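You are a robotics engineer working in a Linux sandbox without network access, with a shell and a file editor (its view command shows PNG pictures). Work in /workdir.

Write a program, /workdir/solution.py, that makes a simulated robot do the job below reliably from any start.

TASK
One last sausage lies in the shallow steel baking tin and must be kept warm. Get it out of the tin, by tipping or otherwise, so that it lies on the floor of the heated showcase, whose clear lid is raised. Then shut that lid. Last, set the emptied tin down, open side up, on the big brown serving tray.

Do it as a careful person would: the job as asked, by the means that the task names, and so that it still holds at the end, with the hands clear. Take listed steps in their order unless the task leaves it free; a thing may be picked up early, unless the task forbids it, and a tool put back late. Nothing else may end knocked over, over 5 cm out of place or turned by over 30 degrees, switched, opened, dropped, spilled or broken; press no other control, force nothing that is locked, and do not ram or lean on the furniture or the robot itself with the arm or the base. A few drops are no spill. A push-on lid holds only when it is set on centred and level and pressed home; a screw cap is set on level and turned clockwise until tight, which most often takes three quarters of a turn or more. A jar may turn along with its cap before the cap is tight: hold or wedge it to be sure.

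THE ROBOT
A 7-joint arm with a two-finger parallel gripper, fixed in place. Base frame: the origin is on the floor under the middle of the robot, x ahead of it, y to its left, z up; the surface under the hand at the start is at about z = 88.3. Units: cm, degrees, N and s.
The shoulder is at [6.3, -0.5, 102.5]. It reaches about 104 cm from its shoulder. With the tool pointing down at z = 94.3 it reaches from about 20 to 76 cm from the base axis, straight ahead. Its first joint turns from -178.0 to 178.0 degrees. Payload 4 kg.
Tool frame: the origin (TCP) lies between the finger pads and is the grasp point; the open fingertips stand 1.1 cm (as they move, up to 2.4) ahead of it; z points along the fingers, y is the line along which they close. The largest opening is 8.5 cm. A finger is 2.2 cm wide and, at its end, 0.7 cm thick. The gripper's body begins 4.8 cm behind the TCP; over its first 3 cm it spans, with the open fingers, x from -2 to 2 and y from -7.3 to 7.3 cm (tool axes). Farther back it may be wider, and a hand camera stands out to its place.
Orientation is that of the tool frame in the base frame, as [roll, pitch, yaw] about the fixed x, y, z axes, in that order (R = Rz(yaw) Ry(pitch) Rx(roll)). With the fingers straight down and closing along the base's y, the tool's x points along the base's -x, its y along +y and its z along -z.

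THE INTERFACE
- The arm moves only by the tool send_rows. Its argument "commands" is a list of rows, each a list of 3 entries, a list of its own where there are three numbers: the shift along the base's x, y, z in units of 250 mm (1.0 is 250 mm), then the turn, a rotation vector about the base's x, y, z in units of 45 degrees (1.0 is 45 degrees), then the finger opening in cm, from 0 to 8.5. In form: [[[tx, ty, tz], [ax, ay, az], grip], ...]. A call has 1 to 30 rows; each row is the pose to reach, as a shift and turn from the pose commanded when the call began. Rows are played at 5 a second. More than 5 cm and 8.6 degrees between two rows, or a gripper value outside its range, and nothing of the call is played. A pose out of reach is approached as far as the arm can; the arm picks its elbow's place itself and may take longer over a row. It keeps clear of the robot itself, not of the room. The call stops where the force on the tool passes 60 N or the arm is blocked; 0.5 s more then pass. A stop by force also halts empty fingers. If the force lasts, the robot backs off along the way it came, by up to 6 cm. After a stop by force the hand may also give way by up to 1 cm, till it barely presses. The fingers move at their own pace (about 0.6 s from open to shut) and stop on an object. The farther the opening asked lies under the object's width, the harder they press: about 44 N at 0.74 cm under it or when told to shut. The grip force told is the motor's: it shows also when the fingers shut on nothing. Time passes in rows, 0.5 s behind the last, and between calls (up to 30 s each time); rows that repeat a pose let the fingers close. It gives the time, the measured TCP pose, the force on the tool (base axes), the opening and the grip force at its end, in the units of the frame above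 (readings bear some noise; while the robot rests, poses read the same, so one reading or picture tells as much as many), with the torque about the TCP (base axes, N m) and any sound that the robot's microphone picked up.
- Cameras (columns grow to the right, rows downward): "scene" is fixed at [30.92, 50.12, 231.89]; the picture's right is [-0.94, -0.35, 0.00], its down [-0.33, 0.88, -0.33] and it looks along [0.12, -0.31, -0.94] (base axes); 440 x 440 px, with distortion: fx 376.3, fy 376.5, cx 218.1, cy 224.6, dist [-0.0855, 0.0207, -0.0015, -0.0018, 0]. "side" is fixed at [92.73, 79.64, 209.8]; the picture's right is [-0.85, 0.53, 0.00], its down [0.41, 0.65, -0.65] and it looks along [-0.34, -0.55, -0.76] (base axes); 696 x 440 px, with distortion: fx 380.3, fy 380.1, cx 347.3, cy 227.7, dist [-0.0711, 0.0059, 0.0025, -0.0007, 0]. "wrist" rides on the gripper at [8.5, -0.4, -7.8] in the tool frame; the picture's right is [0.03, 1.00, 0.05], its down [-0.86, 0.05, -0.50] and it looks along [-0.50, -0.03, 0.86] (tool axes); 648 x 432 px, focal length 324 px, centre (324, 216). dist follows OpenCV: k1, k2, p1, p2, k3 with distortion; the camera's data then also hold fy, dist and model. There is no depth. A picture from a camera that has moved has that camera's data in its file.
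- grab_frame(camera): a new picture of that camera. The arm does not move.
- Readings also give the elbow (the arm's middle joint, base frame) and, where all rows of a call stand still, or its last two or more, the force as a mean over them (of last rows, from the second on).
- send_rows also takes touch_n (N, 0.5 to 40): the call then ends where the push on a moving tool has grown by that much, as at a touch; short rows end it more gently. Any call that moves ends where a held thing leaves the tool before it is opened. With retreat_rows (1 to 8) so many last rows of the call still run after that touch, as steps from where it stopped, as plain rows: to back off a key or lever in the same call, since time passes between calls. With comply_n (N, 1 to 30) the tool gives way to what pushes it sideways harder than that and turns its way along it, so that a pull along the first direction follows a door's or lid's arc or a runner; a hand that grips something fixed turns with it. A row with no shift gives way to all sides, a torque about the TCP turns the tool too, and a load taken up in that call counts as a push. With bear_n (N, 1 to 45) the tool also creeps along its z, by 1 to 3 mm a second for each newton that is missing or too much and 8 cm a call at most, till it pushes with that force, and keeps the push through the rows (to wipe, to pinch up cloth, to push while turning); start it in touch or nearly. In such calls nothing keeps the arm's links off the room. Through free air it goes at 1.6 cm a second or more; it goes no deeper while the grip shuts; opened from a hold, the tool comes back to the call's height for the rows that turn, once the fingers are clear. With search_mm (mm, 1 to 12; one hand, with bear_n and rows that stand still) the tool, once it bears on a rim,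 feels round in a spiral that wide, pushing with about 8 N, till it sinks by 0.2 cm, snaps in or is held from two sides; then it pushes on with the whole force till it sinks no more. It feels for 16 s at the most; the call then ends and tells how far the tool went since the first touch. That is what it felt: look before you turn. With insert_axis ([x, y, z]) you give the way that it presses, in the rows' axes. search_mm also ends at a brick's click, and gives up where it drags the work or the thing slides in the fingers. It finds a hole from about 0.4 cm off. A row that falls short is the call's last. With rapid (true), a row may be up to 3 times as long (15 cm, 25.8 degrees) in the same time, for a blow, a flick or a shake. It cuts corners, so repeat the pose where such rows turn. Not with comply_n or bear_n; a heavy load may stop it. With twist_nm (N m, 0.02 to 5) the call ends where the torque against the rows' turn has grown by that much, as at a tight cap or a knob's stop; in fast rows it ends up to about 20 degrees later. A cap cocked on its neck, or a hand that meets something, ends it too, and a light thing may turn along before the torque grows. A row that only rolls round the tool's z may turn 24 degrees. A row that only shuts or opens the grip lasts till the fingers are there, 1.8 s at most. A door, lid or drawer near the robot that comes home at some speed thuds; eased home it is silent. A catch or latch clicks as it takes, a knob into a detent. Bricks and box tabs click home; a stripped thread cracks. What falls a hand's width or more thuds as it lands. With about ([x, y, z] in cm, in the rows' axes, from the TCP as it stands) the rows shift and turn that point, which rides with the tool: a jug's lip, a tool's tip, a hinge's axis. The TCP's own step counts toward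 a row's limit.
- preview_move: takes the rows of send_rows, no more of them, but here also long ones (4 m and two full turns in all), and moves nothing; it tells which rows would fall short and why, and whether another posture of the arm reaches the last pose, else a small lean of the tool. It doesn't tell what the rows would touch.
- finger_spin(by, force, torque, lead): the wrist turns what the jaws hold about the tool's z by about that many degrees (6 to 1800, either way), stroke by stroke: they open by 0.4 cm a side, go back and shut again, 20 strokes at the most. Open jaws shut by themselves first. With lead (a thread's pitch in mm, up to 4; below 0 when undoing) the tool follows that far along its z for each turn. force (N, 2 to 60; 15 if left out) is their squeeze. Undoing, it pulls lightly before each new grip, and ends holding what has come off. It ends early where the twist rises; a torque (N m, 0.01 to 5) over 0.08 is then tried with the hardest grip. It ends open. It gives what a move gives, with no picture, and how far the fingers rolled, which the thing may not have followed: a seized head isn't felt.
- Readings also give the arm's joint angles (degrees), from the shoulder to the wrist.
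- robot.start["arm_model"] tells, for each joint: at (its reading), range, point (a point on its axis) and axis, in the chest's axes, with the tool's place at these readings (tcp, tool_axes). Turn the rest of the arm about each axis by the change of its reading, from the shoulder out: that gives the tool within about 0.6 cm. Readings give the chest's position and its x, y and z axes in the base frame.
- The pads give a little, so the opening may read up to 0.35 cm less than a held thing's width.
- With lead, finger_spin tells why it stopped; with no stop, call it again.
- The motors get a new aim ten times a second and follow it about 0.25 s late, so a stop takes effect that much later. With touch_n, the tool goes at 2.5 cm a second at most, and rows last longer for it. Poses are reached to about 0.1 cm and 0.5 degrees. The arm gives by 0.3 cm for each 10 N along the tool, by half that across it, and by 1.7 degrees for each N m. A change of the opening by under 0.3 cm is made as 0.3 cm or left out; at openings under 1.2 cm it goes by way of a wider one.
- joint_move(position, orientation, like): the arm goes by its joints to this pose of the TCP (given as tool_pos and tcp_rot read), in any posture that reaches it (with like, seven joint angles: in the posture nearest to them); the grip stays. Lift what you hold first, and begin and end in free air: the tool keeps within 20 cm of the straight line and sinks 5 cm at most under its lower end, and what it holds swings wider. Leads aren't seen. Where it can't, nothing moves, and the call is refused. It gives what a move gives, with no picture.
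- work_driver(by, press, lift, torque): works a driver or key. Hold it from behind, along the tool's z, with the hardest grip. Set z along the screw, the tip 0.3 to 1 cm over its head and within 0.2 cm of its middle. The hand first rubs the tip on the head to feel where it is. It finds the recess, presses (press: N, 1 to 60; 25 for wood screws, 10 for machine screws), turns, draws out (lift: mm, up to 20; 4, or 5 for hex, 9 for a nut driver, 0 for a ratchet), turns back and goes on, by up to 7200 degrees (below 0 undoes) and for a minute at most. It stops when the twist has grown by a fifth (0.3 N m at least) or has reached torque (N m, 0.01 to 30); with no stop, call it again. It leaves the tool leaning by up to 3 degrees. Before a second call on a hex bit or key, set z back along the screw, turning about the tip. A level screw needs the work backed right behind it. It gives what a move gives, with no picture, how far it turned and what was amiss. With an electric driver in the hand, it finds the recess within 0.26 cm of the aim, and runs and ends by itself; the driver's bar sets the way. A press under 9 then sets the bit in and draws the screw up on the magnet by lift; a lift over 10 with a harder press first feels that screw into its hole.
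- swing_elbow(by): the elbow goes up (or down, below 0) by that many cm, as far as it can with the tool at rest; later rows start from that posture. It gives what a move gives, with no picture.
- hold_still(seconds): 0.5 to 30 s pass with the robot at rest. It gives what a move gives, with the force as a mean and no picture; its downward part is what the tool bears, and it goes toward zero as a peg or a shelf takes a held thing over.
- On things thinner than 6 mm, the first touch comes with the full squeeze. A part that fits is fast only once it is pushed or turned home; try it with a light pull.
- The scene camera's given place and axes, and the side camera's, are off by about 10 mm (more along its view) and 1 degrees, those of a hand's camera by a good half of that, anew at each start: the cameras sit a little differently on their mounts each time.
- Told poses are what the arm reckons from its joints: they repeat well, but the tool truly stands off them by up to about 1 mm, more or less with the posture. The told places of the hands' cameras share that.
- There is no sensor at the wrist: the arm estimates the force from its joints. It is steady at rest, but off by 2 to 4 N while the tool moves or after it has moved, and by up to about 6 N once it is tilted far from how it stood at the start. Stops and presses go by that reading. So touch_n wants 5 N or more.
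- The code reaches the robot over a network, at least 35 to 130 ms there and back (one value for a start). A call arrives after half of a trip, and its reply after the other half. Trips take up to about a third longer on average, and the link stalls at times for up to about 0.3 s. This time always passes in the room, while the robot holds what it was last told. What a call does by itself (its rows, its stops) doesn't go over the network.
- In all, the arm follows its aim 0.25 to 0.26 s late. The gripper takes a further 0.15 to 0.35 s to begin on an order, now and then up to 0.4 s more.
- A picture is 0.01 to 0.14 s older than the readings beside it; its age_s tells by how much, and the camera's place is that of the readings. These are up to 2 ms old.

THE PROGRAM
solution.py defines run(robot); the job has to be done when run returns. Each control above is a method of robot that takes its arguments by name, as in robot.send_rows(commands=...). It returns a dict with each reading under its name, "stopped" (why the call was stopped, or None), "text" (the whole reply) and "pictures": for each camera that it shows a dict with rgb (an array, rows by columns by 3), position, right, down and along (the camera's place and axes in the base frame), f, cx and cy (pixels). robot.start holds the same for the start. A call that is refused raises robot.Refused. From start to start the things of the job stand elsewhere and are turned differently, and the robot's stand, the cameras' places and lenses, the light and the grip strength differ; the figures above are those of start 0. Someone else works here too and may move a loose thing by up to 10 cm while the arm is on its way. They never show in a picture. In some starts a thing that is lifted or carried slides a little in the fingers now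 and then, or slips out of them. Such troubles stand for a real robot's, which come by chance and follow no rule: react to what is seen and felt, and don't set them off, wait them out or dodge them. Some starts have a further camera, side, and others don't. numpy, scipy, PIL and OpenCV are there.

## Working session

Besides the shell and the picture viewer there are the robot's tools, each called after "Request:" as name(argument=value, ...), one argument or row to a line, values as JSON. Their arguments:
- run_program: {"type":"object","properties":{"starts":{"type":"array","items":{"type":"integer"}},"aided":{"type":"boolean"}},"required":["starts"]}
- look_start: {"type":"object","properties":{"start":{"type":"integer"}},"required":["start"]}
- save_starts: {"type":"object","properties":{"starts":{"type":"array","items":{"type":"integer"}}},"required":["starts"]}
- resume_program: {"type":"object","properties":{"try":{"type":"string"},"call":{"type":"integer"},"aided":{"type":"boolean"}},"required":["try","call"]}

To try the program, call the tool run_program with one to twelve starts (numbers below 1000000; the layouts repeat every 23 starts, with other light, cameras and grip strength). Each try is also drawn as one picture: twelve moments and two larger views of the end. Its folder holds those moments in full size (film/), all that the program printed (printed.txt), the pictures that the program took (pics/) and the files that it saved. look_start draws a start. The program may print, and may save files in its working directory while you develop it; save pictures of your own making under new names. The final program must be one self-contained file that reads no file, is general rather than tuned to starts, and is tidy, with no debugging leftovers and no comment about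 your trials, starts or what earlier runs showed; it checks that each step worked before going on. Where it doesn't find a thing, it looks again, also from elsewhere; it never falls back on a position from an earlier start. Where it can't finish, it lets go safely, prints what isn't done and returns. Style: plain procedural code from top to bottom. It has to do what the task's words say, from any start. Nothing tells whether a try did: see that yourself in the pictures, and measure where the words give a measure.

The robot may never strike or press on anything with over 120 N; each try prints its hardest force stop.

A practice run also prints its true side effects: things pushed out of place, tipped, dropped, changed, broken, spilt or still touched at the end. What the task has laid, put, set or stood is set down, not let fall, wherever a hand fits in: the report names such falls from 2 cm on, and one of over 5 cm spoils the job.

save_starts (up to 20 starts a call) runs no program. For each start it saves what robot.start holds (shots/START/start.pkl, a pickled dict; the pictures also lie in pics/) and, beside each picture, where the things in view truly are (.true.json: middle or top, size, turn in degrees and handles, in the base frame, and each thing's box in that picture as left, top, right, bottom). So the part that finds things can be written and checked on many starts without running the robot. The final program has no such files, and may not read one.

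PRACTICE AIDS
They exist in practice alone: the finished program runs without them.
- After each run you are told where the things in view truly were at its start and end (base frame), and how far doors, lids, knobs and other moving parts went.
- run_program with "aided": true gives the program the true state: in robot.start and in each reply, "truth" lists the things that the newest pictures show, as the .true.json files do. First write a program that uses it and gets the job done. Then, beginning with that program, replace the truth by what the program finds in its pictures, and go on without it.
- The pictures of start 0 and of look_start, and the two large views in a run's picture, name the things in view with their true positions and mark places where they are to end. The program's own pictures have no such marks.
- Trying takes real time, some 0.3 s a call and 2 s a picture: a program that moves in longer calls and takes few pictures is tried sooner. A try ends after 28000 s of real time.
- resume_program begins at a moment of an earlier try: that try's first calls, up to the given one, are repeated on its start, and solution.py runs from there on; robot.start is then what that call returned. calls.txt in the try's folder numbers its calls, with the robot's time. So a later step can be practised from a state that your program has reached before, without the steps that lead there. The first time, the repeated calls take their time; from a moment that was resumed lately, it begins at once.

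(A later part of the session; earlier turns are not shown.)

View /workdir/runs/060_start182/film.png

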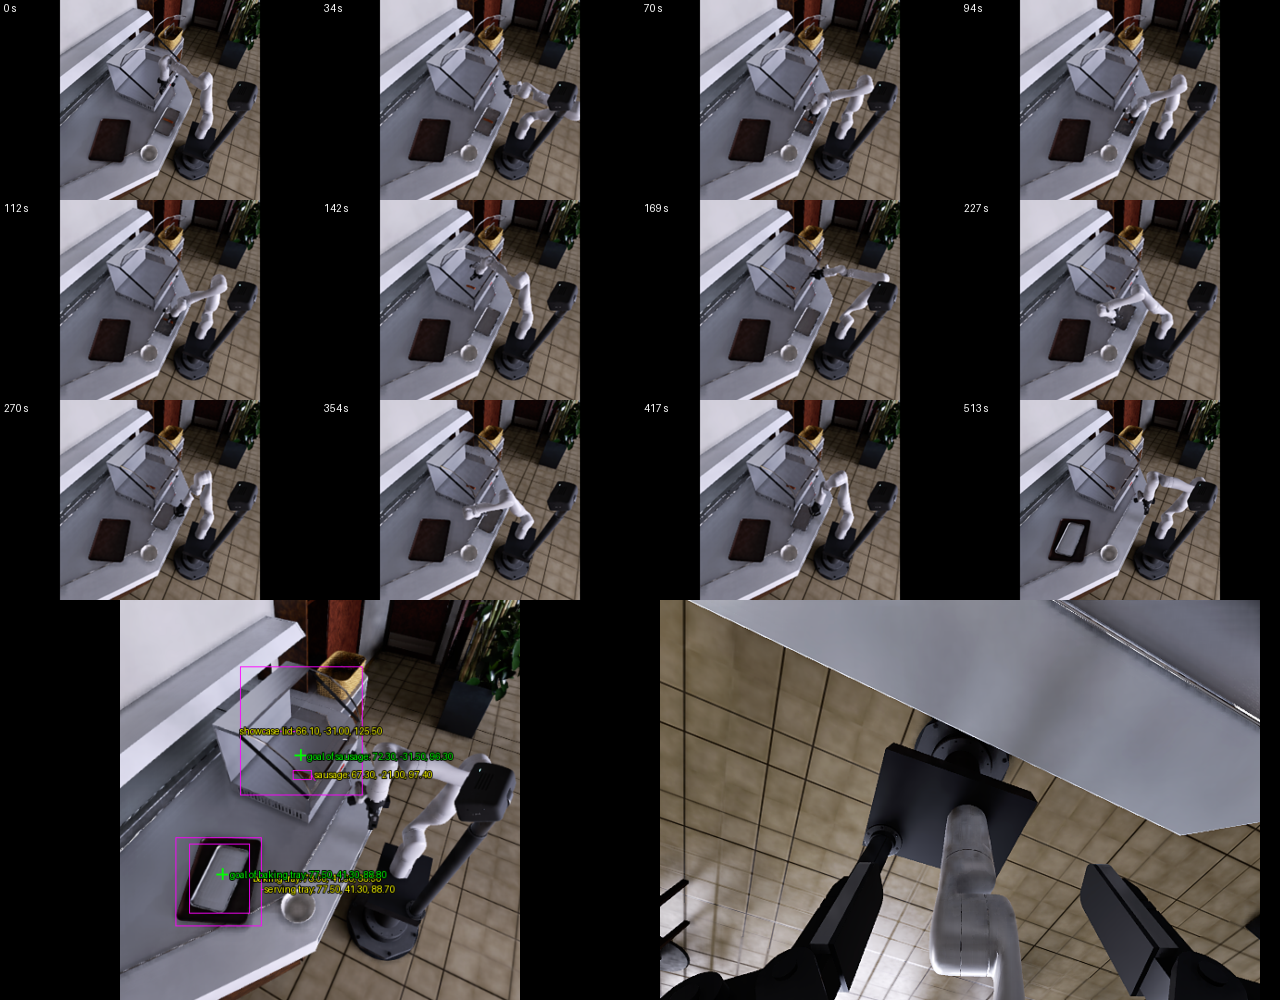

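Request:
run_program(
  starts=[189,190,191,192,193,194,195,196,197,198,199],
)

```text
start 189: the program ran to its end; ended at 400 s after 156 calls; force stops 0; side effects: none; picture: runs/061_start189/film.png
truly, at the start (base frame, cm): sausage middle [38.1, -7.2, 89.4], turned -88.0 degrees; heated showcase floor top [69.7, -35.1, 96.5], turned -88.0 degrees; showcase lid middle [66.1, -35.2, 144.8], turned to 61.3 degrees (shut 0.0, open 72.0); baking tray middle [38.1, -7.0, 88.7], turned -88.0 degrees; serving tray middle [85.6, 28.5, 89.0], turned -25.0 degrees; cereal bowl middle [30.9, 22.8, 90.6], turned -51.0 degrees
truly, at the end (base frame, cm): sausage middle [65.5, -25.0, 97.5], turned -85.0 degrees; heated showcase floor top [69.7, -35.1, 96.5], turned -88.0 degrees; showcase lid middle [63.5, -35.3, 125.7], turned to -0.0 degrees (shut 0.0, open 72.0); baking tray middle [86.0, 28.9, 89.1], turned 165.0 degrees; serving tray middle [85.6, 28.5, 89.0], turned -25.0 degrees; cereal bowl middle [30.9, 22.8, 90.6], turned -51.0 degrees
truly, parts that move: showcase lid turns from 0 (shut) to 72 (open) degrees: 61.3 at the start, 0 to 61.3 on the way, -0 at the end; showcase heat dial turns from 0 (shut) to 180 (open) degrees: 0 at the start, 0 to 0 on the way, 0 at the end
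The job is done.

start 190: the program ran to its end; ended at 436 s after 186 calls; force stops 0; side effects: none; picture: runs/061_start190/film.png
truly, at the start (base frame, cm): sausage middle [32.9, -5.6, 90.3], turned -91.0 degrees; heated showcase floor top [69.6, -38.6, 97.5], turned -90.0 degrees; showcase lid middle [67.7, -38.6, 147.6], turned to 68.7 degrees (shut 0.0, open 72.0); baking tray middle [32.9, -5.4, 89.6], turned -90.0 degrees; serving tray middle [77.9, 34.8, 90.0], turned 82.0 degrees; cereal bowl middle [29.8, 29.7, 91.6], turned -51.0 degrees
truly, at the end (base frame, cm): sausage middle [63.7, -28.6, 98.5], turned -90.0 degrees; heated showcase floor top [69.6, -38.6, 97.5], turned -90.0 degrees; showcase lid middle [63.4, -38.6, 126.7], turned to -0.0 degrees (shut 0.0, open 72.0); baking tray middle [76.2, 33.7, 90.1], turned -98.0 degrees; serving tray middle [78.0, 34.8, 90.0], turned 82.0 degrees; cereal bowl middle [29.8, 29.7, 91.6], turned -51.0 degrees
truly, parts that move: showcase lid turns from 0 (shut) to 72 (open) degrees: 68.7 at the start, -0 to 68.7 on the way, -0 at the end; showcase heat dial turns from 0 (shut) to 180 (open) degrees: 0 at the start, 0 to 0 on the way, 0 at the end
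put_tin_on_tray: stopped in row 15: the held thing left the tool; the commanded pose is now the measured one
put_tin_on_tray: stopped in row 9: the held thing left the tool; the commanded pose is now the measured one
put_tin_on_tray: stopped in row 11: the held thing left the tool; the commanded pose is now the measured one
The job is done.

start 191: the program ran to its end; ended at 465 s after 179 calls; force stops 0; side effects: none; picture: runs/061_start191/film.png
truly, at the start (base frame, cm): sausage middle [37.5, 9.7, 89.6], turned -92.0 degrees; heated showcase floor top [68.3, -20.0, 96.7], turned -92.0 degrees; showcase lid middle [64.1, -19.8, 144.0], turned to 58.0 degrees (shut 0.0, open 72.0); baking tray middle [37.5, 9.9, 88.9], turned -92.0 degrees; serving tray middle [77.7, 37.0, 89.2], turned 41.0 degrees; showcase heat dial middle [45.6, -41.3, 93.2], turned to 0.0 degrees (shut 0.0, open 180.0)
truly, at the end (base frame, cm): sausage middle [62.7, -9.8, 97.7], turned -91.0 degrees; heated showcase floor top [68.3, -20.0, 96.7], turned -92.0 degrees; showcase lid middle [62.1, -19.8, 125.8], turned to -0.0 degrees (shut 0.0, open 72.0); baking tray middle [78.2, 36.6, 89.3], turned 42.0 degrees; serving tray middle [77.8, 36.9, 89.2], turned 41.0 degrees
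truly, parts that move: showcase lid turns from 0 (shut) to 72 (open) degrees: 58 at the start, -0 to 58 on the way, -0 at the end; showcase heat dial turns from 0 (shut) to 180 (open) degrees: 0 at the start, 0 to 0 on the way, 0 at the end
put_tin_on_tray: stopped in row 13: the held thing left the tool; the commanded pose is now the measured one
put_tin_on_tray: stopped in row 7: the held thing left the tool; the commanded pose is now the measured one
The job is done.

start 192: the program ran to its end; ended at 341 s after 137 calls; force stops 0; side effects: none; picture: runs/061_start192/film.png
truly, at the start (base frame, cm): sausage middle [31.3, 12.9, 89.5], turned -85.0 degrees; heated showcase floor top [71.1, -16.1, 96.7], turned -85.0 degrees; showcase lid middle [65.9, -16.6, 142.5], turned to 52.3 degrees (shut 0.0, open 72.0); baking tray middle [31.3, 13.1, 88.8], turned -85.0 degrees; serving tray middle [72.0, 58.7, 89.2], turned 162.0 degrees
truly, at the end (base frame, cm): sausage middle [64.8, -11.6, 97.7], turned -84.0 degrees; heated showcase floor top [71.1, -16.1, 96.7], turned -85.0 degrees; showcase lid middle [64.9, -16.6, 125.8], turned to -0.0 degrees (shut 0.0, open 72.0); baking tray middle [71.3, 58.5, 89.3], turned 161.0 degrees; serving tray middle [72.0, 58.7, 89.2], turned 162.0 degrees
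truly, parts that move: showcase lid turns from 0 (shut) to 72 (open) degrees: 52.3 at the start, -0 to 52.3 on the way, -0 at the end; showcase heat dial turns from 0 (shut) to 180 (open) degrees: 0 at the start, 0 to 0 on the way, 0 at the end
The job is done.

start 193: the program ran to its end; ended at 401 s after 155 calls; force stops 0; side effects: none; picture: runs/061_start193/film.png
truly, at the start (base frame, cm): sausage middle [31.3, 21.9, 90.3], turned -89.0 degrees; heated showcase floor top [69.1, -22.2, 97.4], turned -89.0 degrees; showcase lid middle [64.4, -22.2, 144.2], turned to 56.0 degrees (shut 0.0, open 72.0); baking tray middle [31.3, 22.1, 89.5], turned -89.0 degrees; serving tray middle [74.7, 49.2, 89.9], turned -62.0 degrees
truly, at the end (base frame, cm): sausage middle [62.8, -12.3, 98.5], turned -88.0 degrees; heated showcase floor top [69.1, -22.2, 97.4], turned -89.0 degrees; showcase lid middle [62.9, -22.3, 126.6], turned to -0.0 degrees (shut 0.0, open 72.0); baking tray middle [75.9, 49.0, 90.0], turned -76.0 degrees; serving tray middle [74.7, 49.3, 89.9], turned -62.0 degrees
truly, parts that move: showcase lid turns from 0 (shut) to 72 (open) degrees: 56 at the start, -0 to 56 on the way, -0 at the end; showcase heat dial turns from 0 (shut) to 180 (open) degrees: 0 at the start, 0 to 0 on the way, 0 at the end
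put_tin_on_tray: stopped in row 5: the held thing left the tool; the commanded pose is now the measured one
The job is done.

start 194: the program ran to its end; ended at 258 s after 115 calls; force stops 0; side effects: none; picture: runs/061_start194/film.png
truly, at the start (base frame, cm): sausage middle [34.0, 16.1, 88.9], turned -89.0 degrees; heated showcase floor top [71.4, -16.2, 96.1], turned -89.0 degrees; showcase lid middle [69.0, -16.2, 145.7], turned to 66.8 degrees (shut 0.0, open 72.0); baking tray middle [34.0, 16.2, 88.2], turned -89.0 degrees; serving tray middle [68.5, 53.0, 88.6], turned 103.0 degrees
truly, at the end (base frame, cm): sausage middle [65.6, -6.3, 97.1], turned -88.0 degrees; heated showcase floor top [71.4, -16.2, 96.1], turned -89.0 degrees; showcase lid middle [65.2, -16.3, 125.3], turned to -0.0 degrees (shut 0.0, open 72.0); baking tray middle [67.8, 52.5, 88.7], turned 103.0 degrees; serving tray middle [68.5, 53.0, 88.6], turned 103.0 degrees
truly, parts that move: showcase lid turns from 0 (shut) to 72 (open) degrees: 66.8 at the start, -0 to 66.8 on the way, -0 at the end; showcase heat dial turns from 0 (shut) to 180 (open) degrees: 0 at the start, 0 to 0 on the way, 0 at the end
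The job is done.

start 195: the program ran to its end; ended at 291 s after 120 calls; force stops 0; side effects: none; picture: runs/061_start195/film.png
truly, at the start (base frame, cm): sausage middle [39.7, 25.3, 89.6], turned -95.0 degrees; heated showcase floor top [72.3, -22.7, 96.8], turned -95.0 degrees; showcase lid middle [68.7, -22.4, 145.0], turned to 61.3 degrees (shut 0.0, open 72.0); baking tray middle [39.7, 25.4, 89.0], turned -95.0 degrees; serving tray middle [82.4, 37.5, 89.3], turned 89.0 degrees
truly, at the end (base frame, cm): sausage middle [67.2, -12.2, 97.8], turned -95.0 degrees; heated showcase floor top [72.3, -22.7, 96.8], turned -95.0 degrees; showcase lid middle [66.1, -22.1, 126.0], turned to -0.0 degrees (shut 0.0, open 72.0); baking tray middle [83.0, 37.5, 89.5], turned 79.0 degrees; serving tray middle [82.4, 37.5, 89.3], turned 89.0 degrees
truly, parts that move: showcase lid turns from 0 (shut) to 72 (open) degrees: 61.3 at the start, -0 to 61.3 on the way, -0 at the end; showcase heat dial turns from 0 (shut) to 180 (open) degrees: 0 at the start, 0 to 0 on the way, 0 at the end
The job is done.

start 196: the program ran to its end; ended at 275 s after 125 calls; force stops 0; side effects: none; picture: runs/061_start196/film.png
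truly, at the start (base frame, cm): sausage middle [42.0, -1.9, 89.0], turned -97.0 degrees; heated showcase floor top [75.9, -30.2, 96.2], turned -97.0 degrees; showcase lid middle [71.7, -29.7, 143.6], turned to 58.0 degrees (shut 0.0, open 72.0); baking tray middle [42.0, -1.7, 88.4], turned -97.0 degrees; serving tray middle [84.2, 23.5, 88.7], turned -100.0 degrees; showcase heat dial middle [51.4, -49.5, 92.7], turned to 0.0 degrees (shut 0.0, open 180.0)
truly, at the end (base frame, cm): sausage middle [71.1, -19.5, 97.2], turned -96.0 degrees; heated showcase floor top [75.9, -30.2, 96.2], turned -97.0 degrees; showcase lid middle [69.8, -29.5, 125.4], turned to -0.0 degrees (shut 0.0, open 72.0); baking tray middle [84.6, 23.2, 88.9], turned -110.0 degrees; serving tray middle [84.5, 23.3, 88.7], turned -100.0 degrees; cereal bowl middle [41.1, 29.3, 90.3], turned -95.0 degrees
truly, parts that move: showcase lid turns from 0 (shut) to 72 (open) degrees: 58 at the start, -0 to 58 on the way, -0 at the end; showcase heat dial turns from 0 (shut) to 180 (open) degrees: 0 at the start, 0 to 0 on the way, 0 at the end
put_tin_on_tray: stopped in row 1: the held thing left the tool; the commanded pose is now the measured one
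The job is done.

start 197: the program ran to its end; ended at 277 s after 121 calls; force stops 0; side effects: none; picture: runs/061_start197/film.png
truly, at the start (base frame, cm): sausage middle [33.2, 20.9, 90.0], turned -89.0 degrees; heated showcase floor top [71.0, -25.4, 97.0], turned -89.0 degrees; showcase lid middle [66.7, -25.5, 144.4], turned to 58.0 degrees (shut 0.0, open 72.0); baking tray middle [33.2, 21.1, 89.2], turned -89.0 degrees; serving tray middle [76.0, 34.5, 89.6], turned 59.0 degrees
truly, at the end (base frame, cm): sausage middle [64.8, -15.4, 98.1], turned -87.0 degrees; heated showcase floor top [71.0, -25.4, 97.0], turned -89.0 degrees; showcase lid middle [64.8, -25.5, 126.2], turned to -0.0 degrees (shut 0.0, open 72.0); baking tray middle [74.1, 33.0, 89.7], turned -120.0 degrees; serving tray middle [76.0, 34.5, 89.6], turned 59.0 degrees
truly, parts that move: showcase lid turns from 0 (shut) to 72 (open) degrees: 58 at the start, -0 to 58 on the way, -0 at the end; showcase heat dial turns from 0 (shut) to 180 (open) degrees: 0 at the start, 0 to 0 on the way, 0 at the end
The job is done.

start 198: the program ran to its end; ended at 325 s after 132 calls; force stops 0; side effects: none; picture: runs/061_start198/film.png
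truly, at the start (base frame, cm): sausage middle [42.1, 15.6, 89.0], turned -50.0 degrees; heated showcase floor top [85.6, 21.3, 96.2], turned -50.0 degrees; showcase lid middle [84.1, 20.1, 146.3], turned to 68.9 degrees (shut 0.0, open 72.0); baking tray middle [42.0, 15.8, 88.3], turned -50.0 degrees; serving tray middle [51.3, 76.6, 88.6], turned -11.0 degrees; showcase heat dial middle [82.7, -9.7, 92.7], turned to 0.0 degrees (shut 0.0, open 180.0)
truly, at the end (base frame, cm): sausage middle [71.2, 29.0, 97.2], turned -49.0 degrees; heated showcase floor top [85.6, 21.3, 96.2], turned -50.0 degrees; showcase lid middle [80.8, 17.4, 125.4], turned to -0.0 degrees (shut 0.0, open 72.0); baking tray middle [51.3, 77.5, 88.8], turned 1.0 degrees; serving tray middle [51.3, 76.7, 88.6], turned -11.0 degrees; cereal bowl middle [19.6, 40.9, 90.3], turned -34.0 degrees
truly, parts that move: showcase lid turns from 0 (shut) to 72 (open) degrees: 68.9 at the start, -0 to 68.9 on the way, -0 at the end; showcase heat dial turns from 0 (shut) to 180 (open) degrees: 0 at the start, 0 to 0 on the way, 0 at the end
The job is done.

start 199: the program ran to its end; ended at 299 s after 127 calls; force stops 0; side effects: none; picture: runs/061_start199/film.png
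truly, at the start (base frame, cm): sausage middle [42.0, 6.7, 89.9], turned -88.0 degrees; heated showcase floor top [75.9, -21.1, 97.0], turned -88.0 degrees; showcase lid middle [72.3, -21.2, 145.2], turned to 61.1 degrees (shut 0.0, open 72.0); baking tray middle [42.0, 7.0, 89.1], turned -88.0 degrees; serving tray middle [80.8, 43.8, 89.4], turned -174.0 degrees
truly, at the end (base frame, cm): sausage middle [69.8, -11.2, 98.1], turned -87.0 degrees; heated showcase floor top [75.9, -21.1, 97.0], turned -88.0 degrees; showcase lid middle [69.7, -21.3, 126.1], turned to -0.0 degrees (shut 0.0, open 72.0); baking tray middle [81.5, 44.6, 89.6], turned -172.0 degrees; serving tray middle [81.4, 44.0, 89.4], turned -173.0 degrees
truly, parts that move: showcase lid turns from 0 (shut) to 72 (open) degrees: 61.1 at the start, -0 to 61.1 on the way, -0 at the end; showcase heat dial turns from 0 (shut) to 180 (open) degrees: 0 at the start, 0 to 0 on the way, 0 at the end
put_tin_on_tray: stopped in row 15: the held thing left the tool; the commanded pose is now the measured one
The job is done.
```

```bash
cd /workdir && ls -l solution.py && wc -l solution.py && python3 -c "import ast;ast.parse(open('solution.py').read());print('parses')" && grep -nE "open\(|pickle|imwrite|np\.save|np\.load|truth|\.save\(" solution.py; grep -nE "^(import|from) " solution.py; ls -d runs/*start1[789]* | tail -30; for d in $(ls -d runs/*start17[7-9] runs/*start18? runs/*start19?); do echo "== $d"; tail -n 8 $d/printed.txt; done
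```

```text
-rw-r--r-- 1 agent agent 64412 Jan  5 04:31 solution.py
1358 solution.py
parses
7:from contextlib import suppress
8:from itertools import product
9:from types import SimpleNamespace
11:import cv2
12:import numpy as np
13:from scipy.ndimage import gaussian_filter1d, grey_erosion, map_coordinates
14:from scipy.optimize import least_squares, linprog
15:from scipy.spatial.transform import Rotation
runs/057_start172
runs/057_start173
runs/057_start174
runs/057_start175
runs/057_start176
runs/058_start174
runs/059_start174
runs/060_start177
runs/060_start178
runs/060_start179
runs/060_start180
runs/060_start181
runs/060_start182
runs/060_start183
runs/060_start184
runs/060_start185
runs/060_start186
runs/060_start187
runs/060_start188
runs/061_start189
runs/061_start190
runs/061_start191
runs/061_start192
runs/061_start193
runs/061_start194
runs/061_start195
runs/061_start196
runs/061_start197
runs/061_start198
runs/061_start199
== runs/060_start177
The job is done.
== runs/060_start178
The job is done.
== runs/060_start179
The job is done.
== runs/060_start180
The job is done.
== runs/060_start181
The job is done.
== runs/060_start182
put_tin_on_tray: the fingers missed the tin's wall
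put_tin_on_tray: stopped in row 5: the held thing left the tool; the commanded pose is now the measured one
put_tin_on_tray: stopped in row 12: the held thing left the tool; the commanded pose is now the measured one
put_tin_on_tray: stopped in row 6: the held thing left the tool; the commanded pose is now the measured one
put_tin_on_tray: stopped in row 8: the held thing left the tool; the commanded pose is now the measured one
The job is done.
== runs/060_start183
The job is done.
== runs/060_start184
The job is done.
== runs/060_start185
The job is done.
== runs/060_start186
put_tin_on_tray: stopped in row 13: the held thing left the tool; the commanded pose is now the measured one
The job is done.
== runs/060_start187
The job is done.
== runs/060_start188
The job is done.
== runs/061_start189
The job is done.
== runs/061_start190
put_tin_on_tray: stopped in row 15: the held thing left the tool; the commanded pose is now the measured one
put_tin_on_tray: stopped in row 9: the held thing left the tool; the commanded pose is now the measured one
put_tin_on_tray: stopped in row 11: the held thing left the tool; the commanded pose is now the measured one
The job is done.
== runs/061_start191
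put_tin_on_tray: stopped in row 13: the held thing left the tool; the commanded pose is now the measured one
put_tin_on_tray: stopped in row 7: the held thing left the tool; the commanded pose is now the measured one
The job is done.
== runs/061_start192
The job is done.
== runs/061_start193
put_tin_on_tray: stopped in row 5: the held thing left the tool; the commanded pose is now the measured one
The job is done.
== runs/061_start194
The job is done.
== runs/061_start195
The job is done.
== runs/061_start196
put_tin_on_tray: stopped in row 1: the held thing left the tool; the commanded pose is now the measured one
The job is done.
== runs/061_start197
The job is done.
== runs/061_start198
The job is done.
== runs/061_start199
put_tin_on_tray: stopped in row 15: the held thing left the tool; the commanded pose is now the measured one
The job is done.
```

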